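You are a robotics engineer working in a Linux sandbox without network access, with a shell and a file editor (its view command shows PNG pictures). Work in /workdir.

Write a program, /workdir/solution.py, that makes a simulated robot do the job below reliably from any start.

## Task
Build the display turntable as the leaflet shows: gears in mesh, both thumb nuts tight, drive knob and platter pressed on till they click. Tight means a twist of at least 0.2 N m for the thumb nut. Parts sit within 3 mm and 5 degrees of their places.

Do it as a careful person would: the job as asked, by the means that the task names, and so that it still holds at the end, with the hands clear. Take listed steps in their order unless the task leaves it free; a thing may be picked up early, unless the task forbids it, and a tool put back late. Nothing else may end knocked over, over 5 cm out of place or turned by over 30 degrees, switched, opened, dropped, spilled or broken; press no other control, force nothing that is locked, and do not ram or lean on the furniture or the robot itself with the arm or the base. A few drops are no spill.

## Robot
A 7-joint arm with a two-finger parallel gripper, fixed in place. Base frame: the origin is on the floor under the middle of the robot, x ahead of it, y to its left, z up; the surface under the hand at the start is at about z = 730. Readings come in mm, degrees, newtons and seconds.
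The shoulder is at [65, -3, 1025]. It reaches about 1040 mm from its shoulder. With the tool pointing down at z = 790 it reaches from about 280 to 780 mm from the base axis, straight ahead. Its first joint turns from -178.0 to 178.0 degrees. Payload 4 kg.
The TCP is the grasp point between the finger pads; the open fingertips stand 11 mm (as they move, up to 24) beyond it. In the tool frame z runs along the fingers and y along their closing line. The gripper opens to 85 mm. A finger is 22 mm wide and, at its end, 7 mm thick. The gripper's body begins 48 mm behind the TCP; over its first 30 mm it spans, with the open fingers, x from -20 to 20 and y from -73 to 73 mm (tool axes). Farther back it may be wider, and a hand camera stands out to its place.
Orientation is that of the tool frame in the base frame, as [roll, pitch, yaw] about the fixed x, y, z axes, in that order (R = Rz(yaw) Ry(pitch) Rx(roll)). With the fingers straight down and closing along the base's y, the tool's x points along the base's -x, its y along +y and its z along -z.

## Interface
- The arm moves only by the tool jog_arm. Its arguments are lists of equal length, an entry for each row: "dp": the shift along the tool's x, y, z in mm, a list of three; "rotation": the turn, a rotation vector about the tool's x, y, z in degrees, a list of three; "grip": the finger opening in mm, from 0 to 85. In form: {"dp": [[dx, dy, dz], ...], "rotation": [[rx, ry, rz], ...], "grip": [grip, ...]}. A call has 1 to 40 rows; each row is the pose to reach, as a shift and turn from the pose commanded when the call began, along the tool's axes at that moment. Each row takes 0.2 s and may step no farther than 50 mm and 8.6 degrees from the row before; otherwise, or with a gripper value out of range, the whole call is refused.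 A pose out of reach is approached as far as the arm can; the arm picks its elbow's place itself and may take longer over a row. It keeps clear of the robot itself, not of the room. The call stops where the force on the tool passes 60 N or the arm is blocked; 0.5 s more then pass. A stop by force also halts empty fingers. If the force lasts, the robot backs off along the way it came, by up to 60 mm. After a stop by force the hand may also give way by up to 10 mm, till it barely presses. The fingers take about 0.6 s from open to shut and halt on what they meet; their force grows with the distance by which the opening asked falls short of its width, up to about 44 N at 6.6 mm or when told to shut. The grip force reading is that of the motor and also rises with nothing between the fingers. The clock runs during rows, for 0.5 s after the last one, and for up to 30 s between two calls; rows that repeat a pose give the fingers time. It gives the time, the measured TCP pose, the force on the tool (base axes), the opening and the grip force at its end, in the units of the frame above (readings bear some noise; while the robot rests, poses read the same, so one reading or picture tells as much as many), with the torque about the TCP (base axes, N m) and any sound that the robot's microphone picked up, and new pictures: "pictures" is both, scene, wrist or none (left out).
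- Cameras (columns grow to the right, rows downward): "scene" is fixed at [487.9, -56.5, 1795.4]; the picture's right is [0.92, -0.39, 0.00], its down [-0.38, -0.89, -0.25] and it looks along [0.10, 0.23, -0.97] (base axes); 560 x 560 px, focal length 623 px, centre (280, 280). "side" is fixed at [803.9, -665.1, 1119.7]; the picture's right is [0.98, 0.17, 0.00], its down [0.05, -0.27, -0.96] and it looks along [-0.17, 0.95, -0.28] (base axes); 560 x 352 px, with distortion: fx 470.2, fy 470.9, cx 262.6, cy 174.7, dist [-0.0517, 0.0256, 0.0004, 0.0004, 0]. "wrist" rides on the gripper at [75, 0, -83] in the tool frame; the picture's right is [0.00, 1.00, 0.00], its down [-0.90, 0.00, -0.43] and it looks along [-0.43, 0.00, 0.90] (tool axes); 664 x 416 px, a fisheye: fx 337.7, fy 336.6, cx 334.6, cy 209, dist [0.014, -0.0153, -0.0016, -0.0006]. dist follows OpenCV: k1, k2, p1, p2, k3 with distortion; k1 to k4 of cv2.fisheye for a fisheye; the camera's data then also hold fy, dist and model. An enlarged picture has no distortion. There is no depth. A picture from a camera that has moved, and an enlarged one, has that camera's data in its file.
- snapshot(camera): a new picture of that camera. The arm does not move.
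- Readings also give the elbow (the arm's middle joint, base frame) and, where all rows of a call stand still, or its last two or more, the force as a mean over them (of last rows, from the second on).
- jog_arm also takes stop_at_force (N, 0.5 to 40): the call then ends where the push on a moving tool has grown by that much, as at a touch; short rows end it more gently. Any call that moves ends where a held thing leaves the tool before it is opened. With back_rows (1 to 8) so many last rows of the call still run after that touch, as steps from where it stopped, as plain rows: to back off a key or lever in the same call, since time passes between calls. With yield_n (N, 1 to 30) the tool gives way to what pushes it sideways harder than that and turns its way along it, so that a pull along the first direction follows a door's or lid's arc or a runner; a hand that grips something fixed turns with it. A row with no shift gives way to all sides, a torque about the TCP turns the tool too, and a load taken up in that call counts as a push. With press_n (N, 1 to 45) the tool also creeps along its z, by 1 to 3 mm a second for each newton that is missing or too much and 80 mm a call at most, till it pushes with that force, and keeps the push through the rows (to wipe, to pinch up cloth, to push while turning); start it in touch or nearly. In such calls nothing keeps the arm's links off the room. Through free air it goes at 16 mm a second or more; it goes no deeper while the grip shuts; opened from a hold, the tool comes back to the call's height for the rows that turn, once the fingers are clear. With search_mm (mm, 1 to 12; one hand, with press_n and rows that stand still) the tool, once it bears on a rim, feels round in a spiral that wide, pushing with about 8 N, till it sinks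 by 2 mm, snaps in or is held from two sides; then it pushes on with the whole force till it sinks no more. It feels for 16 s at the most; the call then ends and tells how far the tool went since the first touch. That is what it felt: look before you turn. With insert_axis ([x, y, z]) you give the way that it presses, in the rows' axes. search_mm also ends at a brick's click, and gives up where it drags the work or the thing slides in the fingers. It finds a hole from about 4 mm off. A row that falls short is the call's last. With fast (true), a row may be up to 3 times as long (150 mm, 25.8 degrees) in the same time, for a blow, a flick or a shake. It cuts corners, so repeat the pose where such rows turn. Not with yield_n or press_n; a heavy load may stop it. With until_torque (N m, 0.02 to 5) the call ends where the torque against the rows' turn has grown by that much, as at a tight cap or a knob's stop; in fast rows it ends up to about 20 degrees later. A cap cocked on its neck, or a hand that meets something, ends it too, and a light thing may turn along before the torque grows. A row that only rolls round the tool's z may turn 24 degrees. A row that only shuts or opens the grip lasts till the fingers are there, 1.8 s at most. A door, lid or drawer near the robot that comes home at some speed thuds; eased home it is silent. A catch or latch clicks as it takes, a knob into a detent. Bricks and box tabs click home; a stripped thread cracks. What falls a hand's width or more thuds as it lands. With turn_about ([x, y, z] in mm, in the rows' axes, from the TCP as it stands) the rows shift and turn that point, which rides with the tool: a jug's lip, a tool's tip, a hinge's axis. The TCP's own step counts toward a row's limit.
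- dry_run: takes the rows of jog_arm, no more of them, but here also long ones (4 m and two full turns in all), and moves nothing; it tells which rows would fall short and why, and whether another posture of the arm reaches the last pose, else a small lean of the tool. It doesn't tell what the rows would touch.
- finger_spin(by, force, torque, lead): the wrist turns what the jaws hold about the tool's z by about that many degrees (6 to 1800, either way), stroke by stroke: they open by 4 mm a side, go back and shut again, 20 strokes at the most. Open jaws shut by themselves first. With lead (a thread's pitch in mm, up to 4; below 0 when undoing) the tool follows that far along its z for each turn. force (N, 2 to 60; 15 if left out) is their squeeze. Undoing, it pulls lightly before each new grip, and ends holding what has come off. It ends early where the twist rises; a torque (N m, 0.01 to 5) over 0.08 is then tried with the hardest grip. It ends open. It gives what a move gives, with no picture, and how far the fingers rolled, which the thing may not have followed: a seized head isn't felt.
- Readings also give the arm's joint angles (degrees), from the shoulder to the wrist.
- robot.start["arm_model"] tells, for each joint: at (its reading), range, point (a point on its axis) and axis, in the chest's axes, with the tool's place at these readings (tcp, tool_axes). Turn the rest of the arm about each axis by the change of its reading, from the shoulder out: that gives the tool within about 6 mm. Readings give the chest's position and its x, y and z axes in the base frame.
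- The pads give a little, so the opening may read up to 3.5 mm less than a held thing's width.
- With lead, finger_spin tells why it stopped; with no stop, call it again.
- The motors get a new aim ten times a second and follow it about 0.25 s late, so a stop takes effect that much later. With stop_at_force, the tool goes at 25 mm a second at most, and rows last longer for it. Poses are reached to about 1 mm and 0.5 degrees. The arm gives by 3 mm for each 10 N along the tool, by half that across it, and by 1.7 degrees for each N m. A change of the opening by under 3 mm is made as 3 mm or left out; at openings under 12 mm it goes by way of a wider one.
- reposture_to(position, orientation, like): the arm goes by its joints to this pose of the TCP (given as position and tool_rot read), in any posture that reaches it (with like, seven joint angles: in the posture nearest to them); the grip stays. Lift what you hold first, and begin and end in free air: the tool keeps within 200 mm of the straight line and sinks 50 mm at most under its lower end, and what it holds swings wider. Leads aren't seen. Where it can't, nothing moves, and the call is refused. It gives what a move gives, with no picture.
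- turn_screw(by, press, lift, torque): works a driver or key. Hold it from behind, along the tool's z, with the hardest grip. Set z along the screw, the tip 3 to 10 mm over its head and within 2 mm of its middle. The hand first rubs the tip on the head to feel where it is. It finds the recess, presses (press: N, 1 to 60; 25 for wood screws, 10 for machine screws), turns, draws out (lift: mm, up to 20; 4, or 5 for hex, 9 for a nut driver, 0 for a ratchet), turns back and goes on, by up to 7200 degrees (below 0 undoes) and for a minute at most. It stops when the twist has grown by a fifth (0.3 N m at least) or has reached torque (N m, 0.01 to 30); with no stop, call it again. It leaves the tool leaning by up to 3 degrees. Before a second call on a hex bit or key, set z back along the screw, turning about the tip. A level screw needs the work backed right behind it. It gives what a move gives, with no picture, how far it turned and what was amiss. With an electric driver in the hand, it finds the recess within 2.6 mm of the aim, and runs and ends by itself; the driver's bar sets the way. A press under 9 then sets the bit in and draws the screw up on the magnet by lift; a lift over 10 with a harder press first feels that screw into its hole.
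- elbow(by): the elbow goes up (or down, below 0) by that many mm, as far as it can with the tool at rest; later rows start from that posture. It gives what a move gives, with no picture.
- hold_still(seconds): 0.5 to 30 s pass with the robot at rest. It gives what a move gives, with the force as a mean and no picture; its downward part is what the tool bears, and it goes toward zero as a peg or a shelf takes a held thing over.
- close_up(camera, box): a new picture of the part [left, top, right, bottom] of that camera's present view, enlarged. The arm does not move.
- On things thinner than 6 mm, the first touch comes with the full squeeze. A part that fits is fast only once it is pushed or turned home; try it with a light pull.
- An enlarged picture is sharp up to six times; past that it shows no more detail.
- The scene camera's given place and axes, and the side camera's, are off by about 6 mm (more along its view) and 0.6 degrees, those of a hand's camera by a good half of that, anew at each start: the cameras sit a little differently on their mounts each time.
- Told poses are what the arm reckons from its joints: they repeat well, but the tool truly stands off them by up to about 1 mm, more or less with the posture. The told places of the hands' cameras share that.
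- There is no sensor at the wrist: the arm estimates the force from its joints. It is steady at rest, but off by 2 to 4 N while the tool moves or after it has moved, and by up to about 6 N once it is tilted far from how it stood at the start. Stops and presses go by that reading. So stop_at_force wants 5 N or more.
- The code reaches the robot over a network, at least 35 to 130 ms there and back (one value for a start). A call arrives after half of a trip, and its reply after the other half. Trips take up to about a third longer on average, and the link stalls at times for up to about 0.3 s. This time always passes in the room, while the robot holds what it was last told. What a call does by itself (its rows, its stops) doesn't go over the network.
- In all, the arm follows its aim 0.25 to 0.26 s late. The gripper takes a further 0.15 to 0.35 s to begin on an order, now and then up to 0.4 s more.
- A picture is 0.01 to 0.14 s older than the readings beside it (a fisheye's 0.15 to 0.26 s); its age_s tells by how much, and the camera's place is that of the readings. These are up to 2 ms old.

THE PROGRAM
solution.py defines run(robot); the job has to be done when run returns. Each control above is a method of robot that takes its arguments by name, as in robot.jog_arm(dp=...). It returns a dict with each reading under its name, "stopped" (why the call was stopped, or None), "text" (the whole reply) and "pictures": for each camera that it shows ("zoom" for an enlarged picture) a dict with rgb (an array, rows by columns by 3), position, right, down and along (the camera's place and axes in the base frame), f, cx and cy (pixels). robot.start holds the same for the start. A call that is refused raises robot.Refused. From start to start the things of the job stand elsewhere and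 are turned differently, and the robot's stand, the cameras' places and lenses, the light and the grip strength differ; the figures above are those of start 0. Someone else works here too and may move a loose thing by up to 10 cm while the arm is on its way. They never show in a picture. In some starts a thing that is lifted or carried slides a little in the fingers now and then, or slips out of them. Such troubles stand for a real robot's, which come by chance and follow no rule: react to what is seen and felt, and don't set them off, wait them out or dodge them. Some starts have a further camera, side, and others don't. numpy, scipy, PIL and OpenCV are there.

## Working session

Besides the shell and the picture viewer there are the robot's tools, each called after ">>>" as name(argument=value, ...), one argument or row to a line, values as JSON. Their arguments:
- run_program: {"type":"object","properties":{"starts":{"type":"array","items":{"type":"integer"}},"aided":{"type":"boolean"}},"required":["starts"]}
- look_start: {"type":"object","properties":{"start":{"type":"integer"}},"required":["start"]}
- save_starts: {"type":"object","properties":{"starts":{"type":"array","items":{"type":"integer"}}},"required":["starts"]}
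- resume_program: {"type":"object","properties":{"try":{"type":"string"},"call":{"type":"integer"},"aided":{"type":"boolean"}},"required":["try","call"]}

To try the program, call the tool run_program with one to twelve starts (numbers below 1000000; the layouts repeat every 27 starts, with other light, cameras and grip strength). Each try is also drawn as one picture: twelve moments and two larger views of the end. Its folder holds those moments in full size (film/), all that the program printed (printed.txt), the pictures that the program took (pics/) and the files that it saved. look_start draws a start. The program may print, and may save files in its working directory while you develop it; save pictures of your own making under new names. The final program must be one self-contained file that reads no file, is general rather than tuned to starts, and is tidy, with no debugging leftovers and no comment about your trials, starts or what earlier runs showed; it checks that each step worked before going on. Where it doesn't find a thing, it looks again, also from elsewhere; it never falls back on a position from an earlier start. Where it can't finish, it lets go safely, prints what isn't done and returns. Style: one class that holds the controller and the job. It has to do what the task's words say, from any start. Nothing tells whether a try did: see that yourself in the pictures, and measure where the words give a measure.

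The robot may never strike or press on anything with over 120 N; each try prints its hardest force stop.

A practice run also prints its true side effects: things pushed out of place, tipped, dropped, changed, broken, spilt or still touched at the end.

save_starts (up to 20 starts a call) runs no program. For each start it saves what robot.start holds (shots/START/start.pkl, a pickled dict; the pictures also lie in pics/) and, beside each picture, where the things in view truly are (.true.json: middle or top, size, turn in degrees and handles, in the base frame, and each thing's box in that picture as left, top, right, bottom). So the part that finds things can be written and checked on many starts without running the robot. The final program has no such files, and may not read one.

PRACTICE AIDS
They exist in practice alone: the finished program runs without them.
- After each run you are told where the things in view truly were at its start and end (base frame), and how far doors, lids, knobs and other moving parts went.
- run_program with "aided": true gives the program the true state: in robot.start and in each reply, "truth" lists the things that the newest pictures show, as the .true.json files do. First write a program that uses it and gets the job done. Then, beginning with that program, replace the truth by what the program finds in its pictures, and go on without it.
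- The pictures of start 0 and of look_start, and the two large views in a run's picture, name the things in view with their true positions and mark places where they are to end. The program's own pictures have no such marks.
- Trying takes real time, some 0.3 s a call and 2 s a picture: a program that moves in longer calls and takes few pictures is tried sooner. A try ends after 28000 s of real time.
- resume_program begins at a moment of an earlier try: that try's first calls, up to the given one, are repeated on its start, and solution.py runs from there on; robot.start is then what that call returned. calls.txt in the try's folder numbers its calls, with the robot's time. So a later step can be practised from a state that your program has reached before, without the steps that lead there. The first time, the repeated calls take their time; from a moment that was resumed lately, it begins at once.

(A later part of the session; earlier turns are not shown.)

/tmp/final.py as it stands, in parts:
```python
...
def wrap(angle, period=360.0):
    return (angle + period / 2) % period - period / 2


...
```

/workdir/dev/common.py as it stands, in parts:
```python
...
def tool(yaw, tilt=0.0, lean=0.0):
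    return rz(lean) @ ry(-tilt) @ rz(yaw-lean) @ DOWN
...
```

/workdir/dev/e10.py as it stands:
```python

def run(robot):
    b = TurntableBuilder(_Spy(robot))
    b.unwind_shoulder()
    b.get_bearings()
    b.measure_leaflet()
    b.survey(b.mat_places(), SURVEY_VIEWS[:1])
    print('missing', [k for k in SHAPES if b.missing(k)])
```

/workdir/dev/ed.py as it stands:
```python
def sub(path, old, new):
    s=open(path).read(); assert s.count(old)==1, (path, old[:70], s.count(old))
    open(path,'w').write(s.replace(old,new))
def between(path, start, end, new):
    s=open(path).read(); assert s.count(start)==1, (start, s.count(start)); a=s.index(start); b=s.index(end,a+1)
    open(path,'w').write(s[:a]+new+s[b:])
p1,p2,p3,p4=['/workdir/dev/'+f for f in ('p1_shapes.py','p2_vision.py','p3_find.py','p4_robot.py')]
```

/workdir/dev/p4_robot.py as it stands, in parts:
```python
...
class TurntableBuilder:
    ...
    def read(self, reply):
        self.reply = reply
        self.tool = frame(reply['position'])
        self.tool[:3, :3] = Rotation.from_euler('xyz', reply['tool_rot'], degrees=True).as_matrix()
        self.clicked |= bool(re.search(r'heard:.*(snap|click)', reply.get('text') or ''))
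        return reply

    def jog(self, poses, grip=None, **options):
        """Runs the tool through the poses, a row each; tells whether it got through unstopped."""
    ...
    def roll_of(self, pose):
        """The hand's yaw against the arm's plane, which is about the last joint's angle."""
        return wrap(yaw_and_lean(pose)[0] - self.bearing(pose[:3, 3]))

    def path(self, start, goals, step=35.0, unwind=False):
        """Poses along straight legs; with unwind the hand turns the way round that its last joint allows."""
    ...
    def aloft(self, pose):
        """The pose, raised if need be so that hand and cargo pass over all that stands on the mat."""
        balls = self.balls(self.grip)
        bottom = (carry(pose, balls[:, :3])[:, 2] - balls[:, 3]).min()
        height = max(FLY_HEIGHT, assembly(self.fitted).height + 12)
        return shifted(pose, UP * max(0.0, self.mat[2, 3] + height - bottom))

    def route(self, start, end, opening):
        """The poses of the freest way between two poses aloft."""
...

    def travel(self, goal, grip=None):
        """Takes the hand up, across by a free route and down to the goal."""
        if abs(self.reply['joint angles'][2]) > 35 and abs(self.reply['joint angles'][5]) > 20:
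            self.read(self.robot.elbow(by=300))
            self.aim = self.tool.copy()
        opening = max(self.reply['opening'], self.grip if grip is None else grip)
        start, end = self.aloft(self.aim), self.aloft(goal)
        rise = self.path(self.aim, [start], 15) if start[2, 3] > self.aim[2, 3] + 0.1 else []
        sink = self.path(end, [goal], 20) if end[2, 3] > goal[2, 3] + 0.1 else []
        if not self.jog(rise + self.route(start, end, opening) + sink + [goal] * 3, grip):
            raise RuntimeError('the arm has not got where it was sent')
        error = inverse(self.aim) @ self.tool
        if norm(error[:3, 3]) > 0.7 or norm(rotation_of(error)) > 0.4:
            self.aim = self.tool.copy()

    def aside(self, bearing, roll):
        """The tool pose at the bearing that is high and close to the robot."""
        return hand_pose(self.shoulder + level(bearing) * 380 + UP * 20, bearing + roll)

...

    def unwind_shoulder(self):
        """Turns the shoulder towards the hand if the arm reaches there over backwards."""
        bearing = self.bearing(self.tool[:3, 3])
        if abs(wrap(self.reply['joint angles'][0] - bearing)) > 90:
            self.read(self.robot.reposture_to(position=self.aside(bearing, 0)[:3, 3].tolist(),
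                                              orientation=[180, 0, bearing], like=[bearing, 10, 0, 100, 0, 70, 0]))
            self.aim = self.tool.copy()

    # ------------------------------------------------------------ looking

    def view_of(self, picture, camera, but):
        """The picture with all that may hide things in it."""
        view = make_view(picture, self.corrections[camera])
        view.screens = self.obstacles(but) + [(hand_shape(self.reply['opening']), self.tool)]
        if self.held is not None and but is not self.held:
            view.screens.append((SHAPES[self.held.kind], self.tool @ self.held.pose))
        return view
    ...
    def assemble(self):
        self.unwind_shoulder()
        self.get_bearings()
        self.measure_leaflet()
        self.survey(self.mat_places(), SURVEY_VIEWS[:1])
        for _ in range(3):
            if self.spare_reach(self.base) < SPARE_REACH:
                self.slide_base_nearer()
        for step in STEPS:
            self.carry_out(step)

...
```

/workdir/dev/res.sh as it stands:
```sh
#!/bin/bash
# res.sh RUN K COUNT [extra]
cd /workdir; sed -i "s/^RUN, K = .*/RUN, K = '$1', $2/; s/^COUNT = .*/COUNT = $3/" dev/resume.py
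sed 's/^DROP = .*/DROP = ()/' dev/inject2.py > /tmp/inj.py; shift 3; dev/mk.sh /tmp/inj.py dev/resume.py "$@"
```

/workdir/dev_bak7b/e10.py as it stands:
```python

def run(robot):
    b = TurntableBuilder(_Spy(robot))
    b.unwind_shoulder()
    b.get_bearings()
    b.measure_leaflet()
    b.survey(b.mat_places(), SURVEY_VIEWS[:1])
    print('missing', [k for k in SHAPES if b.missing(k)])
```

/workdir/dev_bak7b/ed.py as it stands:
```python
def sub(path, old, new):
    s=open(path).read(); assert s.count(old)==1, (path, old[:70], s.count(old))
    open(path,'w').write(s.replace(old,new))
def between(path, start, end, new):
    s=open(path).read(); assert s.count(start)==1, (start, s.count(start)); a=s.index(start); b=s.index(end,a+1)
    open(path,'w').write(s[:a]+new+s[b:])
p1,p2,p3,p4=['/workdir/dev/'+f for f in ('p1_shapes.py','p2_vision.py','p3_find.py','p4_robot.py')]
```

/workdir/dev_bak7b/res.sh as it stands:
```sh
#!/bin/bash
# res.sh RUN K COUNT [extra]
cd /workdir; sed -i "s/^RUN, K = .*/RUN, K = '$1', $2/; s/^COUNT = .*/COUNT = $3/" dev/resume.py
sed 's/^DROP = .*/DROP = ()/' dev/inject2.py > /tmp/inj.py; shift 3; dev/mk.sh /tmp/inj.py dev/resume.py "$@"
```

>>> run_program(
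  starts=[128,54,55,56,57,58,59,60,61,66,67,68],
)

```text
start 128: the program ran to its end; ended at 987 s after 382 calls; force stops 0; side effects: none; picture: runs/043_start128/film.png
truly, at the start (base frame, mm): turntable base middle [674.0, 346.0, 760.0], turned -44.0 degrees; red gear middle [531.0, 350.0, 754.0], turned -45.0 degrees; yellow gear middle [364.0, 494.0, 742.0], turned -165.0 degrees; white gear middle [447.0, 464.0, 754.0], turned -133.0 degrees; bridge bar middle [666.0, 181.0, 736.0], turned -33.0 degrees; spacer middle [574.0, 313.0, 743.0], turned 12.0 degrees; spacer middle [528.0, 286.0, 743.0], turned -131.0 degrees; model mount middle [926.0, 254.0, 765.0], turned -130.0 degrees; thumb nut middle [758.0, 10.0, 738.0], turned 82.0 degrees; thumb nut middle [590.0, 157.0, 738.0], turned 30.0 degrees; drive knob middle [895.0, 120.0, 742.0], turned -117.0 degrees; platter middle [826.0, 195.0, 743.0], turned -39.0 degrees
truly, at the end (base frame, mm): turntable base middle [637.0, 344.0, 760.0], turned -39.0 degrees; red gear middle [592.0, 380.0, 768.0], turned -135.0 degrees; yellow gear middle [620.0, 358.0, 756.0], turned 179.0 degrees; white gear middle [659.0, 325.0, 768.0], turned -133.0 degrees; bridge bar middle [636.0, 344.0, 771.0], turned -39.0 degrees; spacer middle [717.0, 279.0, 755.0], turned 18.0 degrees; spacer middle [557.0, 409.0, 755.0], turned -154.0 degrees; model mount middle [659.0, 325.0, 817.0], turned -65.0 degrees; thumb nut middle [717.0, 279.0, 782.0], turned 107.0 degrees; thumb nut middle [557.0, 409.0, 782.0], turned 42.0 degrees; drive knob middle [592.0, 380.0, 788.0], turned -119.0 degrees; platter middle [659.0, 325.0, 789.0], turned -4.0 degrees; leaflet middle [735.0, 520.0,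 865.0], turned -46.0 degrees
The turntable is built.

start 54: the program ran to its end; ended at 966 s after 346 calls; force stops 0; side effects: none; picture: runs/043_start54/film.png
truly, at the start (base frame, mm): turntable base middle [647.0, 270.0, 760.0], turned 150.0 degrees; red gear middle [456.0, 512.0, 754.0], turned 70.0 degrees; yellow gear middle [363.0, 398.0, 742.0], turned -141.0 degrees; white gear middle [487.0, 425.0, 754.0], turned -141.0 degrees; bridge bar middle [527.0, 237.0, 736.0], turned -45.0 degrees; spacer middle [290.0, 426.0, 743.0], turned -159.0 degrees; spacer middle [447.0, 372.0, 743.0], turned 82.0 degrees; model mount middle [721.0, 92.0, 765.0], turned 86.0 degrees; thumb nut middle [414.0, 263.0, 738.0], turned 11.0 degrees; thumb nut middle [641.0, 88.0, 738.0], turned -140.0 degrees; drive knob middle [779.0, 5.0, 742.0], turned -111.0 degrees; platter middle [887.0, 126.0, 743.0], turned 170.0 degrees
truly, at the end (base frame, mm): turntable base middle [647.0, 270.0, 760.0], turned 149.0 degrees; red gear middle [696.0, 241.0, 768.0], turned -7.0 degrees; yellow gear middle [665.0, 259.0, 756.0], turned -149.0 degrees; white gear middle [622.0, 285.0, 768.0], turned -123.0 degrees; bridge bar middle [647.0, 271.0, 771.0], turned 149.0 degrees; spacer middle [735.0, 218.0, 755.0], turned 154.0 degrees; spacer middle [558.0, 323.0, 755.0], turned 96.0 degrees; model mount middle [622.0, 285.0, 817.0], turned 138.0 degrees; thumb nut middle [735.0, 218.0, 782.0], turned 8.0 degrees; thumb nut middle [558.0, 323.0, 782.0], turned -126.0 degrees; drive knob middle [696.0, 241.0, 788.0], turned -97.0 degrees; platter middle [622.0, 285.0, 789.0], turned -139.0 degrees; leaflet middle [738.0, 448.0, 865.0], turned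 -45.0 degrees
The turntable is built.

start 55: the program ran to its end; ended at 952 s after 375 calls; force stops 0; side effects: none; picture: runs/043_start55/film.png
truly, at the start (base frame, mm): turntable base middle [529.0, 418.0, 760.0], turned 134.0 degrees; red gear middle [208.0, 521.0, 754.0], turned 60.0 degrees; yellow gear middle [364.0, 698.0, 742.0], turned -113.0 degrees; white gear middle [366.0, 547.0, 754.0], turned 24.0 degrees; bridge bar middle [434.0, 352.0, 736.0], turned -40.0 degrees; spacer middle [304.0, 465.0, 743.0], turned -72.0 degrees; spacer middle [286.0, 564.0, 743.0], turned -30.0 degrees; model mount middle [665.0, 308.0, 765.0], turned 40.0 degrees; thumb nut middle [737.0, 294.0, 738.0], turned 176.0 degrees; thumb nut middle [537.0, 234.0, 738.0], turned 47.0 degrees; drive knob middle [619.0, 78.0, 742.0], turned -156.0 degrees; platter middle [630.0, 205.0, 743.0], turned -47.0 degrees
truly, at the end (base frame, mm): turntable base middle [529.0, 418.0, 760.0], turned 134.0 degrees; red gear middle [568.0, 377.0, 768.0], turned -32.0 degrees; yellow gear middle [544.0, 403.0, 756.0], turned -137.0 degrees; white gear middle [509.0, 439.0, 768.0], turned 6.0 degrees; bridge bar middle [529.0, 419.0, 771.0], turned 134.0 degrees; spacer middle [600.0, 344.0, 755.0], turned -136.0 degrees; spacer middle [458.0, 493.0, 755.0], turned -25.0 degrees; model mount middle [509.0, 439.0, 817.0], turned 72.0 degrees; thumb nut middle [458.0, 493.0, 782.0], turned 153.0 degrees; thumb nut middle [600.0, 344.0, 782.0], turned 37.0 degrees; drive knob middle [568.0, 377.0, 788.0], turned 174.0 degrees; platter middle [509.0, 439.0, 789.0], turned -24.0 degrees; leaflet middle [632.0, 554.0, 865.0], turned -45.0 degrees
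the drive knob has slipped out of the fingers; trying again
the platter has slipped out of the fingers; trying again
The turntable is built.

start 56: the program ran to its end; ended at 916 s after 322 calls; force stops 0; side effects: none; picture: runs/043_start56/film.png
truly, at the start (base frame, mm): turntable base middle [451.0, 238.0, 760.0], turned -42.0 degrees; red gear middle [280.0, 261.0, 754.0], turned 110.0 degrees; yellow gear middle [299.0, 155.0, 742.0], turned 120.0 degrees; white gear middle [278.0, 421.0, 754.0], turned -72.0 degrees; bridge bar middle [408.0, 158.0, 736.0], turned -45.0 degrees; spacer middle [210.0, 360.0, 743.0], turned -171.0 degrees; spacer middle [382.0, 563.0, 743.0], turned 134.0 degrees; model mount middle [754.0, 155.0, 765.0], turned 93.0 degrees; thumb nut middle [513.0, 38.0, 738.0], turned 23.0 degrees; thumb nut middle [618.0, -97.0, 736.0], turned 8.0 degrees; drive knob middle [584.0, -1.0, 742.0], turned 101.0 degrees; platter middle [693.0, 58.0, 743.0], turned -119.0 degrees; leaflet middle [597.0, 377.0, 865.0], turned -45.0 degrees
truly, at the end (base frame, mm): turntable base middle [451.0, 238.0, 760.0], turned -42.0 degrees; red gear middle [409.0, 277.0, 768.0], turned -163.0 degrees; yellow gear middle [435.0, 252.0, 756.0], turned 59.0 degrees; white gear middle [472.0, 219.0, 768.0], turned -87.0 degrees; bridge bar middle [450.0, 238.0, 771.0], turned -43.0 degrees; spacer middle [375.0, 308.0, 755.0], turned 121.0 degrees; spacer middle [527.0, 169.0, 755.0], turned 90.0 degrees; model mount middle [472.0, 219.0, 817.0], turned 158.0 degrees; thumb nut middle [375.0, 307.0, 782.0], turned 43.0 degrees; thumb nut middle [527.0, 169.0, 782.0], turned 45.0 degrees; drive knob middle [409.0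, 277.0, 788.0], turned 104.0 degrees; platter middle [472.0, 219.0, 789.0], turned -75.0 degrees; leaflet middle [597.0, 377.0, 865.0], turned -45.0 degrees
The turntable is built.

start 57: the program ran to its end; ended at 1006 s after 378 calls; force stops 0; side effects: none; picture: runs/043_start57/film.png
truly, at the start (base frame, mm): turntable base middle [595.0, 405.0, 760.0], turned -36.0 degrees; red gear middle [485.0, 664.0, 754.0], turned 180.0 degrees; yellow gear middle [345.0, 473.0, 742.0], turned 42.0 degrees; white gear middle [424.0, 333.0, 754.0], turned 64.0 degrees; bridge bar middle [527.0, 332.0, 736.0], turned -45.0 degrees; spacer middle [423.0, 487.0, 743.0], turned -68.0 degrees; spacer middle [378.0, 422.0, 743.0], turned -131.0 degrees; model mount middle [875.0, 305.0, 765.0], turned 152.0 degrees; thumb nut middle [559.0, 224.0, 738.0], turned 163.0 degrees; thumb nut middle [659.0, 231.0, 738.0], turned 45.0 degrees; drive knob middle [612.0, 171.0, 742.0], turned -83.0 degrees; platter middle [815.0, 205.0, 743.0], turned -137.0 degrees; yellow lead middle [227.0, 658.0, 732.0]; yellow plug middle [328.0, 731.0, 736.0], turned -45.0 degrees; blue lead middle [152.0, 732.0, 732.0]
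truly, at the end (base frame, mm): turntable base middle [595.0, 405.0, 760.0], turned -36.0 degrees; red gear middle [549.0, 439.0, 768.0], turned 137.0 degrees; yellow gear middle [578.0, 418.0, 756.0], turned 26.0 degrees; white gear middle [619.0, 388.0, 768.0], turned 79.0 degrees; bridge bar middle [595.0, 405.0, 771.0], turned -37.0 degrees; spacer middle [678.0, 344.0, 755.0], turned -66.0 degrees; spacer middle [512.0, 466.0, 755.0], turned -176.0 degrees; model mount middle [619.0, 388.0, 817.0], turned 80.0 degrees; thumb nut middle [512.0, 466.0, 782.0], turned 168.0 degrees; thumb nut middle [678.0, 344.0, 782.0], turned 52.0 degrees; drive knob middle [549.0, 439.0, 788.0], turned -91.0 degrees; platter middle [619.0, 388.0, 789.0], turned -98.0 degrees; leaflet middle [726.0, 529.0, 865.0], turned -44.0 degrees
The turntable is built.

start 58: the program ran to its end; ended at 778 s after 340 calls; force stops 0; side effects: none; picture: runs/043_start58/film.png
truly, at the start (base frame, mm): turntable base middle [516.0, 141.0, 760.0], turned -85.0 degrees; red gear middle [436.0, 382.0, 754.0], turned 170.0 degrees; yellow gear middle [377.0, 494.0, 741.0], turned -52.0 degrees; white gear middle [572.0, 405.0, 754.0], turned -67.0 degrees; bridge bar middle [384.0, 172.0, 736.0], turned 79.0 degrees; spacer middle [342.0, 401.0, 743.0], turned 50.0 degrees; spacer middle [486.0, 431.0, 743.0], turned -116.0 degrees; model mount middle [500.0, -167.0, 765.0], turned 159.0 degrees; thumb nut middle [617.0, -192.0, 738.0], turned 152.0 degrees; thumb nut middle [682.0, -142.0, 738.0], turned 156.0 degrees; drive knob middle [406.0, -81.0, 742.0], turned -129.0 degrees; platter middle [510.0, -72.0, 743.0], turned -87.0 degrees; yellow lead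 middle [425.0, 605.0, 732.0]
truly, at the end (base frame, mm): turntable base middle [516.0, 141.0, 760.0], turned -85.0 degrees; red gear middle [511.0, 198.0, 768.0], turned 69.0 degrees; yellow gear middle [514.0, 163.0, 756.0], turned -99.0 degrees; white gear middle [519.0, 112.0, 768.0], turned -100.0 degrees; bridge bar middle [516.0, 141.0, 771.0], turned -85.0 degrees; spacer middle [507.0, 244.0, 755.0], turned -117.0 degrees; spacer middle [525.0, 39.0, 755.0], turned -153.0 degrees; model mount middle [500.0, -167.0, 765.0], turned 159.0 degrees; thumb nut middle [507.0, 244.0, 782.0], turned -177.0 degrees; thumb nut middle [568.0, 338.0, 738.0], turned -33.0 degrees; drive knob middle [406.0, -81.0, 742.0], turned -129.0 degrees; platter middle [510.0, -72.0, 743.0], turned -87.0 degrees; leaflet middle [688.0, 112.0, 865.0], turned -91.0 degrees
the spacer has slipped out of the fingers; trying again
the spacer has slipped out of the fingers; trying again
the thumb nut has slipped out of the fingers; trying again
the thumb nut has slipped out of the fingers; trying again
the thumb nut has slipped out of the fingers; trying again
the arm has not got where it was sent; trying again
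the arm has not got where it was sent; trying again
the arm has not got where it was sent; trying again
the arm has not got where it was sent; trying again
the arm has not got where it was sent; trying again
the arm has not got where it was sent; trying again
Stopped: giving up on the thumb nut.
Not done: thumb nut, drive knob, platter, model mount

start 59: the program ran to its end; ended at 979 s after 361 calls; force stops 0; side effects: none; picture: runs/043_start59/film.png
truly, at the start (base frame, mm): turntable base middle [522.0, 347.0, 760.0], turned -40.0 degrees; red gear middle [409.0, 575.0, 754.0], turned -14.0 degrees; yellow gear middle [296.0, 299.0, 742.0], turned 69.0 degrees; white gear middle [234.0, 423.0, 754.0], turned 162.0 degrees; bridge bar middle [445.0, 276.0, 736.0], turned -41.0 degrees; spacer middle [392.0, 460.0, 743.0], turned -150.0 degrees; spacer middle [343.0, 594.0, 743.0], turned 103.0 degrees; model mount middle [895.0, 285.0, 765.0], turned 57.0 degrees; thumb nut middle [594.0, 180.0, 738.0], turned -132.0 degrees; thumb nut middle [792.0, 81.0, 738.0], turned -41.0 degrees; drive knob middle [419.0, 199.0, 742.0], turned 44.0 degrees; platter middle [647.0, 70.0, 743.0], turned -50.0 degrees; yellow lead middle [156.0, 587.0, 732.0]; yellow plug middle [257.0, 660.0, 736.0], turned -45.0 degrees; yellow plug middle [229.0, 688.0, 736.0], turned -45.0 degrees; blue lead middle [81.0, 661.0, 732.0]
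truly, at the end (base frame, mm): turntable base middle [522.0, 347.0, 760.0], turned -41.0 degrees; red gear middle [479.0, 384.0, 768.0], turned -101.0 degrees; yellow gear middle [506.0, 361.0, 756.0], turned -6.0 degrees; white gear middle [544.0, 328.0, 768.0], turned 140.0 degrees; bridge bar middle [522.0, 347.0, 771.0], turned -41.0 degrees; spacer middle [444.0, 414.0, 755.0], turned 146.0 degrees; spacer middle [600.0, 280.0, 755.0], turned 115.0 degrees; model mount middle [544.0, 328.0, 817.0], turned 110.0 degrees; thumb nut middle [444.0, 414.0, 782.0], turned -128.0 degrees; thumb nut middle [600.0, 280.0, 782.0], turned -1.0 degrees; drive knob middle [479.0, 384.0, 788.0], turned 20.0 degrees; platter middle [544.0, 328.0, 789.0], turned -8.0 degrees; leaflet middle [665.0, 449.0, 865.0], turned -46.0 degrees
the fingers have not closed on the spacer; trying again
The turntable is built.

start 60: the program ran to its end; ended at 1012 s after 378 calls; force stops 0; side effects: none; picture: runs/043_start60/film.png
truly, at the start (base frame, mm): turntable base middle [601.0, 340.0, 760.0], turned -41.0 degrees; red gear middle [323.0, 507.0, 754.0], turned 88.0 degrees; yellow gear middle [490.0, 666.0, 742.0], turned 177.0 degrees; white gear middle [395.0, 444.0, 754.0], turned 77.0 degrees; bridge bar middle [539.0, 256.0, 736.0], turned 130.0 degrees; spacer middle [415.0, 251.0, 743.0], turned 125.0 degrees; spacer middle [387.0, 337.0, 743.0], turned 77.0 degrees; model mount middle [941.0, 225.0, 765.0], turned 49.0 degrees; thumb nut middle [647.0, 133.0, 738.0], turned 74.0 degrees; thumb nut middle [719.0, 6.0, 738.0], turned -14.0 degrees; drive knob middle [773.0, 81.0, 742.0], turned 82.0 degrees; platter middle [747.0,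 196.0, 743.0], turned -45.0 degrees; yellow lead middle [227.0, 587.0, 732.0]
truly, at the end (base frame, mm): turntable base middle [600.0, 340.0, 760.0], turned -41.0 degrees; red gear middle [557.0, 377.0, 768.0], turned 157.0 degrees; yellow gear middle [584.0, 354.0, 756.0], turned 160.0 degrees; white gear middle [622.0, 321.0, 768.0], turned 73.0 degrees; bridge bar middle [600.0, 340.0, 771.0], turned -41.0 degrees; spacer middle [523.0, 408.0, 755.0], turned 83.0 degrees; spacer middle [679.0, 273.0, 755.0], turned 78.0 degrees; model mount middle [622.0, 321.0, 817.0], turned 54.0 degrees; thumb nut middle [523.0, 407.0, 782.0], turned 88.0 degrees; thumb nut middle [678.0, 273.0, 782.0], turned -2.0 degrees; drive knob middle [557.0, 377.0, 788.0], turned 79.0 degrees; platter middle [622.0, 321.0, 789.0], turned -12.0 degrees; leaflet middle [726.0, 461.0, 865.0], turned -45.0 degrees
the yellow gear has slipped out of the fingers; trying again
the bridge bar has slipped out of the fingers; trying again
The turntable is built.

start 61: the program ran to its end; ended at 934 s after 351 calls; force stops 0; side effects: none; picture: runs/043_start61/film.png
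truly, at the start (base frame, mm): turntable base middle [592.0, 338.0, 760.0], turned -43.0 degrees; red gear middle [491.0, 489.0, 754.0], turned 17.0 degrees; yellow gear middle [305.0, 471.0, 742.0], turned 28.0 degrees; white gear middle [467.0, 680.0, 754.0], turned -173.0 degrees; bridge bar middle [483.0, 324.0, 736.0], turned 136.0 degrees; spacer middle [302.0, 394.0, 743.0], turned -24.0 degrees; spacer middle [344.0, 407.0, 743.0], turned 155.0 degrees; model mount middle [632.0, 159.0, 765.0], turned 22.0 degrees; thumb nut middle [667.0, 97.0, 738.0], turned 99.0 degrees; thumb nut middle [648.0, 31.0, 738.0], turned -36.0 degrees; drive knob middle [471.0, 226.0, 742.0], turned -163.0 degrees; platter middle [788.0, 124.0, 743.0], turned -43.0 degrees
truly, at the end (base frame, mm): turntable base middle [591.0, 339.0, 760.0], turned -43.0 degrees; red gear middle [549.0, 377.0, 768.0], turned 59.0 degrees; yellow gear middle [576.0, 353.0, 756.0], turned 95.0 degrees; white gear middle [613.0, 319.0, 768.0], turned 172.0 degrees; bridge bar middle [591.0, 339.0, 771.0], turned -43.0 degrees; spacer middle [516.0, 408.0, 755.0], turned -69.0 degrees; spacer middle [668.0, 269.0, 755.0], turned 150.0 degrees; model mount middle [613.0, 319.0, 817.0], turned 55.0 degrees; thumb nut middle [667.0, 269.0, 782.0], turned 129.0 degrees; thumb nut middle [516.0, 408.0, 782.0], turned -20.0 degrees; drive knob middle [549.0, 377.0, 788.0], turned 170.0 degrees; platter middle [613.0, 319.0, 789.0], turned -6.0 degrees; leaflet middle [703.0, 483.0, 865.0], turned -45.0 degrees
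The turntable is built.

start 66: the program ran to its end; ended at 896 s after 318 calls; force stops 0; side effects: none; picture: runs/043_start66/film.png
truly, at the start (base frame, mm): turntable base middle [565.0, 283.0, 760.0], turned -35.0 degrees; red gear middle [288.0, 368.0, 754.0], turned -134.0 degrees; yellow gear middle [340.0, 440.0, 742.0], turned 150.0 degrees; white gear middle [461.0, 570.0, 754.0], turned 92.0 degrees; bridge bar middle [468.0, 215.0, 736.0], turned -46.0 degrees; spacer middle [413.0, 195.0, 743.0], turned 129.0 degrees; spacer middle [348.0, 356.0, 743.0], turned 2.0 degrees; model mount middle [690.0, 27.0, 765.0], turned -9.0 degrees; thumb nut middle [667.0, -52.0, 738.0], turned 59.0 degrees; thumb nut middle [470.0, 99.0, 738.0], turned 30.0 degrees; drive knob middle [598.0, 85.0, 742.0], turned 102.0 degrees; platter middle [744.0, 125.0, 743.0], turned -39.0 degrees
truly, at the end (base frame, mm): turntable base middle [565.0, 284.0, 760.0], turned -35.0 degrees; red gear middle [518.0, 316.0, 768.0], turned 158.0 degrees; yellow gear middle [548.0, 296.0, 756.0], turned 146.0 degrees; white gear middle [589.0, 267.0, 768.0], turned 92.0 degrees; bridge bar middle [565.0, 284.0, 771.0], turned -35.0 degrees; spacer middle [481.0, 343.0, 755.0], turned 116.0 degrees; spacer middle [650.0, 225.0, 755.0], turned 6.0 degrees; model mount middle [589.0, 267.0, 817.0], turned 44.0 degrees; thumb nut middle [650.0, 225.0, 782.0], turned 95.0 degrees; thumb nut middle [481.0, 343.0, 782.0], turned 49.0 degrees; drive knob middle [518.0, 316.0, 788.0], turned 104.0 degrees; platter middle [589.0, 267.0, 789.0], turned 6.0 degrees; leaflet middle [710.0, 407.0, 865.0], turned -45.0 degrees
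The turntable is built.

start 67: the program ran to its end; ended at 891 s after 329 calls; force stops 0; side effects: none; picture: runs/043_start67/film.png
truly, at the start (base frame, mm): turntable base middle [471.0, 437.0, 760.0], turned -50.0 degrees; red gear middle [346.0, 624.0, 754.0], turned 75.0 degrees; yellow gear middle [343.0, 332.0, 742.0], turned -137.0 degrees; white gear middle [257.0, 543.0, 754.0], turned 151.0 degrees; bridge bar middle [417.0, 352.0, 736.0], turned -40.0 degrees; spacer middle [316.0, 673.0, 743.0], turned 100.0 degrees; spacer middle [395.0, 585.0, 743.0], turned -139.0 degrees; model mount middle [604.0, 129.0, 765.0], turned 160.0 degrees; thumb nut middle [577.0, 295.0, 738.0], turned 83.0 degrees; thumb nut middle [528.0, 245.0, 738.0], turned 106.0 degrees; drive knob middle [631.0, 327.0, 742.0], turned -76.0 degrees; platter middle [713.0, 206.0, 743.0], turned 122.0 degrees
truly, at the end (base frame, mm): turntable base middle [471.0, 437.0, 760.0], turned -50.0 degrees; red gear middle [434.0, 481.0, 768.0], turned 115.0 degrees; yellow gear middle [457.0, 454.0, 756.0], turned -139.0 degrees; white gear middle [490.0, 415.0, 768.0], turned 120.0 degrees; bridge bar middle [471.0, 438.0, 771.0], turned -50.0 degrees; spacer middle [537.0, 358.0, 755.0], turned 60.0 degrees; spacer middle [404.0, 516.0, 755.0], turned 117.0 degrees; model mount middle [490.0, 415.0, 817.0], turned -174.0 degrees; thumb nut middle [537.0, 358.0, 782.0], turned 102.0 degrees; thumb nut middle [405.0, 516.0, 782.0], turned 90.0 degrees; drive knob middle [434.0, 481.0, 788.0], turned -110.0 degrees; platter middle [490.0, 415.0, 789.0], turned 145.0 degrees; leaflet middle [640.0, 544.0, 865.0], turned -45.0 degrees
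The turntable is built.

start 68: the program ran to its end; ended at 941 s after 354 calls; force stops 0; side effects: none; picture: runs/043_start68/film.png
truly, at the start (base frame, mm): turntable base middle [520.0, 315.0, 760.0], turned -55.0 degrees; red gear middle [304.0, 334.0, 754.0], turned 136.0 degrees; yellow gear middle [349.0, 252.0, 742.0], turned -84.0 degrees; white gear middle [315.0, 426.0, 754.0], turned 58.0 degrees; bridge bar middle [456.0, 237.0, 736.0], turned -45.0 degrees; spacer middle [385.0, 510.0, 743.0], turned 112.0 degrees; spacer middle [207.0, 463.0, 743.0], turned -164.0 degrees; model mount middle [629.0, -3.0, 765.0], turned -91.0 degrees; thumb nut middle [636.0, 151.0, 738.0], turned -37.0 degrees; thumb nut middle [463.0, 154.0, 738.0], turned -58.0 degrees; drive knob middle [844.0, 228.0, 742.0], turned 101.0 degrees; platter middle [767.0, 128.0, 743.0], turned -111.0 degrees; yellow lead middle [156.0, 587.0, 732.0]; yellow plug middle [257.0, 660.0, 736.0], turned -45.0 degrees; yellow plug middle [229.0, 688.0, 736.0], turned -45.0 degrees; blue lead middle [81.0, 661.0, 732.0]
truly, at the end (base frame, mm): turntable base middle [520.0, 316.0, 760.0], turned -55.0 degrees; red gear middle [488.0, 362.0, 768.0], turned -176.0 degrees; yellow gear middle [508.0, 333.0, 756.0], turned -67.0 degrees; white gear middle [537.0, 292.0, 768.0], turned 36.0 degrees; bridge bar middle [520.0, 316.0, 771.0], turned -55.0 degrees; spacer middle [580.0, 231.0, 755.0], turned 92.0 degrees; spacer middle [462.0, 400.0, 755.0], turned 109.0 degrees; model mount middle [537.0, 292.0, 817.0], turned -56.0 degrees; thumb nut middle [579.0, 231.0, 782.0], turned -44.0 degrees; thumb nut middle [461.0, 400.0, 782.0], turned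 -70.0 degrees; drive knob middle [488.0, 362.0, 788.0], turned 29.0 degrees; platter middle [537.0, 292.0, 789.0], turned -86.0 degrees; leaflet middle [654.0, 441.0, 865.0], turned -44.0 degrees
The turntable is built.
```

```bash
cd /workdir; n=$(grep -n "TROUBLE the thumb nut has slipped" runs/043_start58/log.txt | tail -1 | cut -d: -f1); tail -n +$((n-8)) runs/043_start58/log.txt | cut -c1-260 | grep -v "glance 1" | head -70
```

```text
[292] plan thumb nut (549.50 368.87 732.73 | yaw -130.60 tip 0.00 -0.00) (549.50 368.87 759.43 | yaw 36.99 tip -0.00 -0.00) 0.00 30.04 42
  #293 elbow by=300 -> [542.9, 368.7, 833.9] F[2.0, -0.5, 1.5] Tz0.07 w42.0 q[42, 42, -10, 103, -99, -30, 67] t686.1 ['out of reach, approached as far as the arm can: row 1']
  #294 jog_arm dp=13 grip=42.00 -> [549.1, 368.8, 839.1] F[-1.0, -1.5, 1.9] Tz0.14 w42.0 q[16, 61, -51, 63, -135, -74, 154] t689.3 
[295] part thumb nut <(548.63 368.71 733.58 | yaw -130.59 tip -0.75 0.10) sup 0.91 n 117> 1.00 0.91
  #297 jog_arm dp=3 grip=42.00 -> [548.7, 368.3, 791.9] F[-1.0, -1.7, 1.8] Tz0.12 w42.0 q[16, 64, -50, 66, -132, -69, 152] t692.5 
  #298 jog_arm dp=10 grip=42.00 stop_at_force=9 -> [548.7, 368.9, 759.5] F[-0.6, -1.1, 1.1] Tz0.23 w42.0 q[17, 67, -49, 67, -130, -66, 151] t695.1 
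  #299 jog_arm dp=3 grip=0.00 -> [548.8, 369.0, 759.8] F[-0.4, -1.1, 0.7] Tz0.16 w25.6 q[17, 67, -49, 67, -130, -66, 151] t696.9 
  #300 jog_arm dp=8 grip=0.00 -> [548.6, 369.1, 840.2] F[-2.6, -3.3, 0.9] Tz-0.05 w0.0 q[16, 61, -51, 64, -134, -73, 154] t699.1 ['stopped in row 8: the held thing left the tool; the commanded pose is ']
[300] TROUBLE the thumb nut has slipped out of the fingers
  #301 jog_arm dp=3 grip=85.00 -> [548.5, 369.1, 840.0] F[-2.6, -3.4, 1.0] Tz-0.05 w85.3 q[16, 61, -51, 64, -134, -73, 154] t701.1 
  #302 elbow by=300 -> [548.6, 369.2, 840.5] F[-0.1, -2.0, 2.4] Tz0.1 w85.3 q[28, 53, -21, 65, -161, -65, 168] t703.0 ['out of reach, approached as far as the arm can: row 1']
  #303 jog_arm dp=13 grip=85.00 -> [481.1, 34.3, 821.2] F[0.8, -1.3, 0.9] Tz-0.03 w85.3 q[-21, 39, -38, 108, -147, -44, 150] t706.2 
[304] part thumb nut <(529.08 37.91 776.69 | yaw -84.63 tip 0.00 0.00) sup 0.23 n 112> 1.00 0.23
  #305 elbow by=300 -> [481.1, 34.2, 821.3] F[-1.9, -0.9, 3.5] Tz0.09 w85.3 q[-12, 36, -23, 108, -159, -40, 162] t708.0 ['out of reach, approached as far as the arm can: row 1']
  #306 jog_arm dp=13 grip=85.00 -> [511.7, 11.5, 885.8] F[-1.7, -2.0, 2.1] Tz0.12 w85.3 q[-33, 88, -118, 98, -96, -118, 176] t711.1 ['out of reach, approached as far as the arm can: row 10 (row 10: joint ']
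[306] TROUBLE the arm has not got where it was sent
  #307 jog_arm dp=3 grip=85.00 -> [511.5, 11.9, 886.0] F[-2.1, -1.5, 1.9] Tz0.08 w85.3 q[-33, 88, -118, 98, -96, -118, 176] t712.4 
  #308 elbow by=300 -> [511.4, 11.9, 885.9] F[-2.1, -1.5, 1.8] Tz0.07 w85.3 q[-33, 88, -118, 98, -96, -118, 176] t713.3 ['out of reach, approached as far as the arm can: row 1']
  #309 jog_arm dp=12 grip=85.00 -> [481.6, 34.4, 821.6] F[-1.0, -1.2, 2.0] Tz0.17 w85.3 q[-38, 79, -97, 108, -102, -93, 114] t716.3 
[310] part thumb nut <(522.51 35.33 789.73 | yaw -84.63 tip 0.00 0.00) sup 0.31 n 113> 1.00 0.31
  #311 elbow by=300 -> [481.0, 34.7, 821.1] F[-1.5, -2.3, 1.1] Tz0.0 w85.3 q[-7, 34, -17, 109, -164, -39, 166] t720.3 ['out of reach, approached as far as the arm can: row 1']
  #312 jog_arm dp=13 grip=85.00 -> [511.5, 11.9, 885.3] F[-1.2, -3.8, 2.3] Tz0.0 w85.3 q[-33, 88, -118, 98, -96, -117, 175] t723.5 ['out of reach, approached as far as the arm can: row 10 (row 10: joint ']
[312] TROUBLE the arm has not got where it was sent
  #313 jog_arm dp=3 grip=85.00 -> [511.4, 12.2, 885.4] F[-1.2, -3.9, 2.3] Tz0.0 w85.3 q[-33, 88, -118, 98, -97, -117, 175] t724.7 
  #314 elbow by=300 -> [511.3, 12.2, 885.3] F[-1.3, -3.9, 2.3] Tz0.0 w85.3 q[-33, 88, -118, 98, -97, -117, 175] t725.6 ['out of reach, approached as far as the arm can: row 1']
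  #315 jog_arm dp=12 grip=85.00 -> [481.3, 33.8, 821.4] F[-1.0, -0.3, 2.1] Tz0.05 w85.3 q[-38, 79, -96, 107, -102, -93, 115] t728.6 
[316] part thumb nut <(522.64 35.16 789.66 | yaw -84.63 tip 0.00 0.00) sup 0.28 n 113> 1.00 0.28
  #317 elbow by=300 -> [481.0, 33.8, 821.7] F[0.2, 1.1, 1.0] Tz0.05 w85.3 q[-7, 34, -17, 108, -165, -39, 167] t732.6 ['out of reach, approached as far as the arm can: row 1']
  #318 jog_arm dp=12 grip=85.00 -> [511.1, 12.1, 886.0] F[-2.0, -1.4, 2.2] Tz0.06 w85.3 q[-33, 88, -118, 98, -96, -118, 175] t735.6 ['out of reach, approached as far as the arm can: row 9 (row 9: joint 6,']
[318] TROUBLE the arm has not got where it was sent
  #319 jog_arm dp=3 grip=85.00 -> [510.9, 12.5, 886.0] F[-1.5, -2.2, 2.0] Tz0.0 w85.3 q[-33, 88, -118, 98, -96, -118, 175] t736.8 
  #320 elbow by=300 -> [510.8, 12.5, 885.9] F[-1.5, -2.2, 2.0] Tz0.0 w85.3 q[-33, 88, -118, 98, -96, -118, 175] t737.7 ['out of reach, approached as far as the arm can: row 1']
  #321 jog_arm dp=12 grip=85.00 -> [481.5, 34.5, 821.7] F[-1.5, -2.5, 1.8] Tz0.0 w85.3 q[-38, 80, -97, 108, -102, -93, 115] t740.7 
[322] part thumb nut <(529.42 38.03 776.71 | yaw -84.63 tip 0.00 0.00) sup 0.25 n 112> 1.00 0.25
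  #323 elbow by=300 -> [481.2, 34.4, 821.7] F[0.6, -0.6, 2.3] Tz-0.07 w85.3 q[-10, 35, -20, 108, -162, -40, 164] t744.6 ['out of reach, approached as far as the arm can: row 1']
  #324 jog_arm dp=12 grip=85.00 -> [511.0, 11.5, 886.2] F[0.4, -2.1, 4.3] Tz0.01 w85.3 q[-33, 88, -118, 98, -96, -117, 176] t747.6 ['out of reach, approached as far as the arm can: row 9 (row 9: joint 6,']
[324] TROUBLE the arm has not got where it was sent
  #325 jog_arm dp=3 grip=85.00 -> [511.3, 12.0, 885.9] F[0.9, -1.9, 3.2] Tz0.04 w85.3 q[-33, 88, -118, 98, -96, -117, 176] t748.8 
  #326 elbow by=300 -> [511.3, 12.0, 885.7] F[0.9, -1.9, 3.2] Tz0.04 w85.3 q[-33, 88, -118, 98, -96, -117, 176] t749.7 ['out of reach, approached as far as the arm can: row 1']
  #327 jog_arm dp=12 grip=85.00 -> [480.9, 34.8, 821.1] F[-0.4, -1.8, 3.4] Tz0.14 w85.3 q[-38, 80, -97, 108, -102, -93, 114] t752.7 
[328] part thumb nut <(522.45 35.50 789.74 | yaw -84.63 tip 0.00 0.00) sup 0.25 n 113> 1.00 0.25
  #329 elbow by=300 -> [480.5, 35.0, 821.0] F[-3.4, -1.4, 2.2] Tz0.13 w85.3 q[-7, 34, -17, 109, -164, -39, 166] t756.7 ['out of reach, approached as far as the arm can: row 1']
  #330 jog_arm dp=13 grip=85.00 -> [511.9, 11.4, 885.1] F[-1.4, -1.8, 1.3] Tz0.03 w85.3 q[-33, 88, -118, 98, -96, -117, 175] t759.9 ['out of reach, approached as far as the arm can: row 10 (row 10: joint ']
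[330] TROUBLE the arm has not got where it was sent
  #331 jog_arm dp=3 grip=85.00 -> [511.7, 11.9, 885.3] F[-1.2, -2.1, 1.0] Tz0.03 w85.3 q[-33, 88, -118, 98, -96, -117, 175] t761.1 
  #332 elbow by=300 -> [511.7, 11.9, 885.2] F[-1.2, -2.1, 1.0] Tz0.03 w85.3 q[-33, 88, -118, 98, -96, -117, 175] t762.0 ['out of reach, approached as far as the arm can: row 1']
  #333 jog_arm dp=12 grip=85.00 -> [481.2, 34.0, 822.0] F[-3.3, -2.7, 0.3] Tz0.17 w85.3 q[-38, 79, -96, 107, -102, -93, 115] t765.0 
[334] part thumb nut <(522.00 37.65 787.60 | yaw -84.73 tip -2.96 4.03) sup 0.31 n 114> 1.00 0.31
  #335 elbow by=300 -> [481.2, 34.7, 822.1] F[-0.7, -0.9, 2.4] Tz0.11 w85.3 q[-5, 34, -14, 108, -168, -39, 169] t769.1 ['out of reach, approached as far as the arm can: row 1']
  #336 jog_arm dp=12 grip=85.00 -> [510.7, 11.5, 886.3] F[-1.9, -2.7, 2.8] Tz0.03 w85.3 q[-33, 88, -118, 99, -96, -117, 176] t772.1 ['out of reach, approached as far as the arm can: row 9 (row 9: joint 6,']
[336] TROUBLE the arm has not got where it was sent
  #337 jog_arm dp=3 grip=85.00 -> [510.5, 12.0, 886.2] F[-0.7, -2.5, 2.4] Tz0.06 w85.3 q[-33, 88, -118, 99, -96, -117, 176] t773.3 
  #338 jog_arm dp=1 grip=85.00 -> [510.4, 12.1, 885.8] F[-0.8, -2.4, 2.4] Tz0.07 w85.3 q[-33, 88, -118, 99, -96, -117, 176] t774.1 
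  #339 elbow by=300 -> [510.4, 12.1, 885.9] F[-0.7, -2.4, 2.4] Tz0.07 w85.3 q[-33, 88, -118, 99, -96, -117, 176] t775.0 ['out of reach, approached as far as the arm can: row 1']
  #340 jog_arm dp=10 grip=85.00 -> [380.3, 144.7, 933.1] F[-0.7, -2.7, 4.9] Tz0.04 w85.3 q[-25, 61, -104, 112, -122, -91, 106] t777.7 
```

```bash
cd /workdir; grep -E "^  #2(7[5-9]|8|9[0-3])|^\[2[789].*(plan|put)" runs/043_start58/log.txt | cut -c1-200; python3 - <<'E'
import re,glob
for f in sorted(glob.glob('/workdir/runs/0[2-4]*/log.txt')):
    q=[eval(m) for m in re.findall(r' q(\[.*?\])',open(f).read())]
    n=sum(x[5]<0 for x in q); m=sum(abs(x[4])>90 for x in q); k=sum(abs(x[2])>70 for x in q)
    if n or m or k: print(f[14:-8],len(q),'q6<0',n,'|q5|>90',m,'|q3|>70',k,'last',q[-1])
E
```

```text
  #275 jog_arm dp=3 grip=36.30 -> [507.4, 243.4, 834.6] F[-2.3, -0.6, 2.5] Tz-0.02 w36.8 q[33, 40, 8, 90, -8, 51, -46] t641.5 
  #276 jog_arm dp=8 grip=36.30 -> [462.0, 239.5, 834.0] F[-0.6, -1.3, 1.4] Tz0.12 w36.8 q[31, 36, 1, 99, 0, 45, -25] t643.8 
[277] plan thumb nut (680.90 -141.39 733.70 | yaw -90.04 tip 2.67 -1.56) (678.36 -146.35 762.17 | yaw 45.03 tip -20.72 -25.98) 36.00 18.37 42
  #278 jog_arm dp=19 grip=42.00 -> [670.3, -157.6, 850.7] F[0.9, -3.2, 1.6] Tz0.2 w41.6 q[-50, 58, -41, 74, -1, 48, 75] t650.7 
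  #281 jog_arm dp=3 grip=42.00 -> [677.0, -145.7, 792.4] F[-1.0, -2.3, 2.5] Tz0.0 w41.6 q[-50, 63, -41, 79, 0, 37, 79] t654.4 
  #282 jog_arm dp=10 grip=42.00 stop_at_force=9 -> [676.7, -146.1, 760.7] F[-0.3, -3.7, 1.5] Tz0.26 w41.6 q[-50, 66, -40, 79, 1, 34, 80] t657.0 
  #283 jog_arm dp=3 grip=0.00 -> [676.8, -146.3, 761.1] F[0.6, -3.5, 1.8] Tz0.23 w24.4 q[-50, 66, -40, 79, 1, 34, 80] t658.8 
  #284 jog_arm dp=8 grip=0.00 -> [666.6, -156.8, 849.1] F[1.8, -1.0, 2.7] Tz0.15 w24.4 q[-52, 58, -42, 79, -1, 42, 77] t661.0 
  #286 elbow by=300 -> [666.9, -156.6, 849.2] F[1.8, -1.1, 1.5] Tz0.21 w24.4 q[-41, 51, -18, 79, -30, 46, 98] t665.7 ['out of reach, approached as far as the arm can: row 1']
  #287 jog_arm dp=40 grip=0.00 -> [543.9, 368.4, 805.7] F[-0.4, -4.2, 1.0] Tz0.47 w23.9 q[20, 56, -47, 103, -80, -56, 63] t674.4 
  #288 jog_arm dp=4 grip=0.00 -> [544.0, 368.5, 789.8] F[0.9, -1.9, 1.3] Tz0.29 w23.9 q[21, 58, -46, 103, -77, -56, 61] t675.8 
  #289 jog_arm dp=18 grip=0.00 stop_at_force=9 -> [542.7, 368.1, 766.0] F[-1.1, -2.2, 1.0] Tz0.26 w23.9 q[22, 60, -45, 103, -74, -57, 57] t679.7 ['stopped in row 17: the force on the tool changed by a
[289] put down (549.50 368.87 737.86 | yaw -130.60 tip -0.21 0.06)
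  #290 jog_arm dp=2 grip=0.00 -> [543.0, 368.2, 766.0] F[-0.7, -1.9, 0.5] Tz0.26 w23.9 q[22, 61, -45, 103, -74, -57, 57] t680.7 
  #291 jog_arm dp=3 grip=42.00 -> [543.0, 368.3, 766.0] F[-0.6, -1.7, 0.3] Tz0.27 w42.0 q[22, 61, -45, 103, -74, -56, 57] t682.3 
  #292 jog_arm dp=5 grip=42.00 -> [543.0, 368.8, 833.7] F[2.2, -2.5, 0.4] Tz0.24 w42.0 q[20, 53, -48, 102, -83, -57, 66] t683.9 
[292] plan thumb nut (549.50 368.87 732.73 | yaw -130.60 tip 0.00 -0.00) (549.50 368.87 759.43 | yaw 36.99 tip -0.00 -0.00) 0.00 30.04 42
  #293 elbow by=300 -> [542.9, 368.7, 833.9] F[2.0, -0.5, 1.5] Tz0.07 w42.0 q[42, 42, -10, 103, -99, -30, 67] t686.1 ['out of reach, approached as far as the arm can: row 1']
023_start5 505 q6<0 3 |q5|>90 0 |q3|>70 0 last [29, 25, -2, 96, 2, 58, 3]
024_start2 214 q6<0 2 |q5|>90 0 |q3|>70 0 last [17, 15, -11, 112, 4, 53, 2]
024_start4 267 q6<0 2 |q5|>90 0 |q3|>70 0 last [32, 14, 10, 113, -3, 53, -4]
031_start8 350 q6<0 3 |q5|>90 0 |q3|>70 0 last [38, 30, 0, 88, 0, 62, 2]
031_start9 505 q6<0 1 |q5|>90 0 |q3|>70 0 last [5, 22, -1, 101, 0, 57, -2]
032_start36 243 q6<0 3 |q5|>90 0 |q3|>70 0 last [2, 22, -6, 101, 3, 57, -4]
032_start43 264 q6<0 3 |q5|>90 0 |q3|>70 0 last [12, 36, -33, 85, 21, 65, -14]
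032_start46 239 q6<0 2 |q5|>90 0 |q3|>70 0 last [36, 36, -3, 77, 2, 67, 0]
036_start30 251 q6<0 0 |q5|>90 0 |q3|>70 5 last [35, 38, 3, 73, -2, 69, 4]
036_start45 290 q6<0 0 |q5|>90 0 |q3|>70 5 last [30, 38, -6, 73, 4, 69, 0]
036_start63 29 q6<0 0 |q5|>90 0 |q3|>70 29 last [138, -60, 83, 103, 59, 90, -58]
041_start1084 236 q6<0 97 |q5|>90 91 |q3|>70 0 last [-20, 24, -59, 112, -155, -57, 146]
041_start50 289 q6<0 2 |q5|>90 0 |q3|>70 0 last [20, 34, -10, 81, 7, 65, -1]
043_start58 217 q6<0 46 |q5|>90 40 |q3|>70 25 last [-25, 61, -104, 112, -122, -91, 106]
```

```bash
cd /workdir/dev; python3 - <<'E'
from ed import *
between(p4,"    def travel(self, goal, grip=None):","        opening = max(self.reply['opening']",'''    def travel(self, goal, grip=None):
        """Takes the hand up, across by a free route and down to the goal."""
        self.straighten_arm()
''')
between(p4,"    def unwind_shoulder(self):","    # ------------------------------------------------------------ looking",'''    def straighten_arm(self):
        """Undoes a shoulder or wrist that has flipped over, well away from all things, and raises a low elbow."""
        joints, bearing = self.reply['joint angles'], self.bearing(self.tool[:3, 3])
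        if abs(wrap(joints[0] - bearing)) > 90 or joints[5] < 0 and abs(joints[4]) > 90:
            clear = self.aside(bearing, np.clip(self.roll_of(self.aim), -120, 120))
            if self.leaflet is not None:
                start = self.aloft(self.aim)
                self.jog(self.path(self.aim, [start], 15) + self.route(start, clear, 85) + [clear] * 2)
            with suppress(self.robot.Refused):
                self.read(self.robot.reposture_to(position=clear[:3, 3].tolist(), orientation=[180, 0, bearing],
                                                  like=[bearing, 10, 0, 100, 0, 70, 0]))
            self.aim = self.tool.copy()
        elif abs(joints[2]) > 35 and abs(joints[5]) > 20:
            self.read(self.robot.elbow(by=300))
            self.aim = self.tool.copy()

''')
sub(p4,"self.unwind_shoulder()","self.straighten_arm()")
sub(p1,"import re\n","import re\nfrom contextlib import suppress\n")
E
sed -i 's/b.unwind_shoulder()/b.straighten_arm()/' e10.py; cd ..; dev/res.sh 043_start58 7 1; grep -n "q\[" runs/041_start1084/log.txt | awk -F'q\\[' '{split($2,a,", "); if (a[6]<0) print $0}' | sed -n '1,6p;60p' | cut -c1-170
```

```text
264:  #233 jog_arm dp=40 grip=0.00 -> [543.6, 368.9, 822.1] F[-1.6, -2.5, -3.5] Tz0.36 w24.1 q[16, 58, -56, 102, -79, -63, 66] t619.7 
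265:  #234 jog_arm dp=5 grip=0.00 -> [543.6, 368.7, 789.3] F[-1.6, -2.2, -2.7] Tz0.23 w24.1 q[17, 62, -54, 103, -74, -62, 62] t621.3 
266:  #235 jog_arm dp=18 grip=0.00 stop_at_force=9 -> [542.1, 368.2, 760.2] F[-3.0, -3.9, 1.3] Tz0.36 w24.1 q[18, 65, -51, 103, -71, -62, 60] t625.5 
268:  #236 jog_arm dp=2 grip=0.00 -> [542.1, 368.2, 760.2] F[-2.2, -3.0, -1.7] Tz0.38 w24.1 q[18, 65, -51, 103, -71, -62, 60] t626.5 
269:  #237 jog_arm dp=3 grip=42.00 -> [542.1, 368.2, 760.2] F[-2.3, -2.7, -2.1] Tz0.34 w42.2 q[18, 65, -51, 103, -71, -62, 60] t628.2 
270:  #238 jog_arm dp=5 grip=42.00 -> [541.5, 368.1, 833.5] F[-1.7, -2.6, -3.3] Tz-0.1 w42.2 q[16, 57, -57, 102, -81, -63, 68] t629.8 
348:  #310 jog_arm dp=10 grip=40.00 stop_at_force=9 -> [510.0, -73.2, 764.3] F[-1.0, -0.2, -0.5] Tz0.07 w40.5 q[-32, 49, -36, 103, -138, -42, 144] t916.3 
```

>>> resume_program(
  try="043_start58",
  call=303,
)

```text
start 58: the program ran to its end; ended at 1083 s after 97 calls; force stops 0; side effects: none; picture: runs/044_start58/film.png
truly, at the start (base frame, mm): turntable base middle [516.0, 141.0, 760.0], turned -85.0 degrees; red gear middle [436.0, 382.0, 754.0], turned 170.0 degrees; yellow gear middle [377.0, 494.0, 741.0], turned -52.0 degrees; white gear middle [572.0, 405.0, 754.0], turned -67.0 degrees; bridge bar middle [384.0, 172.0, 736.0], turned 79.0 degrees; spacer middle [342.0, 401.0, 743.0], turned 50.0 degrees; spacer middle [486.0, 431.0, 743.0], turned -116.0 degrees; model mount middle [500.0, -167.0, 765.0], turned 159.0 degrees; thumb nut middle [617.0, -192.0, 738.0], turned 152.0 degrees; thumb nut middle [682.0, -142.0, 738.0], turned 156.0 degrees; drive knob middle [406.0, -81.0, 742.0], turned -129.0 degrees; platter middle [510.0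, -72.0, 743.0], turned -87.0 degrees; yellow lead middle [425.0, 605.0, 732.0]
truly, at the end (base frame, mm): turntable base middle [516.0, 141.0, 760.0], turned -85.0 degrees; red gear middle [511.0, 198.0, 768.0], turned 69.0 degrees; yellow gear middle [514.0, 162.0, 756.0], turned -99.0 degrees; white gear middle [519.0, 112.0, 768.0], turned -100.0 degrees; bridge bar middle [516.0, 141.0, 771.0], turned -85.0 degrees; spacer middle [507.0, 244.0, 755.0], turned -117.0 degrees; spacer middle [525.0, 39.0, 755.0], turned -153.0 degrees; model mount middle [500.0, -167.0, 765.0], turned 159.0 degrees; thumb nut middle [507.0, 243.0, 782.0], turned -177.0 degrees; thumb nut middle [525.0, 38.0, 782.0], turned 92.0 degrees; drive knob middle [406.0, -81.0, 742.0], turned -129.0 degrees; platter middle [510.0, -72.0, 743.0], turned -87.0 degrees; leaflet middle [688.0, 112.0, 865.0], turned -91.0 degrees
the thumb nut has slipped out of the fingers; trying again
```

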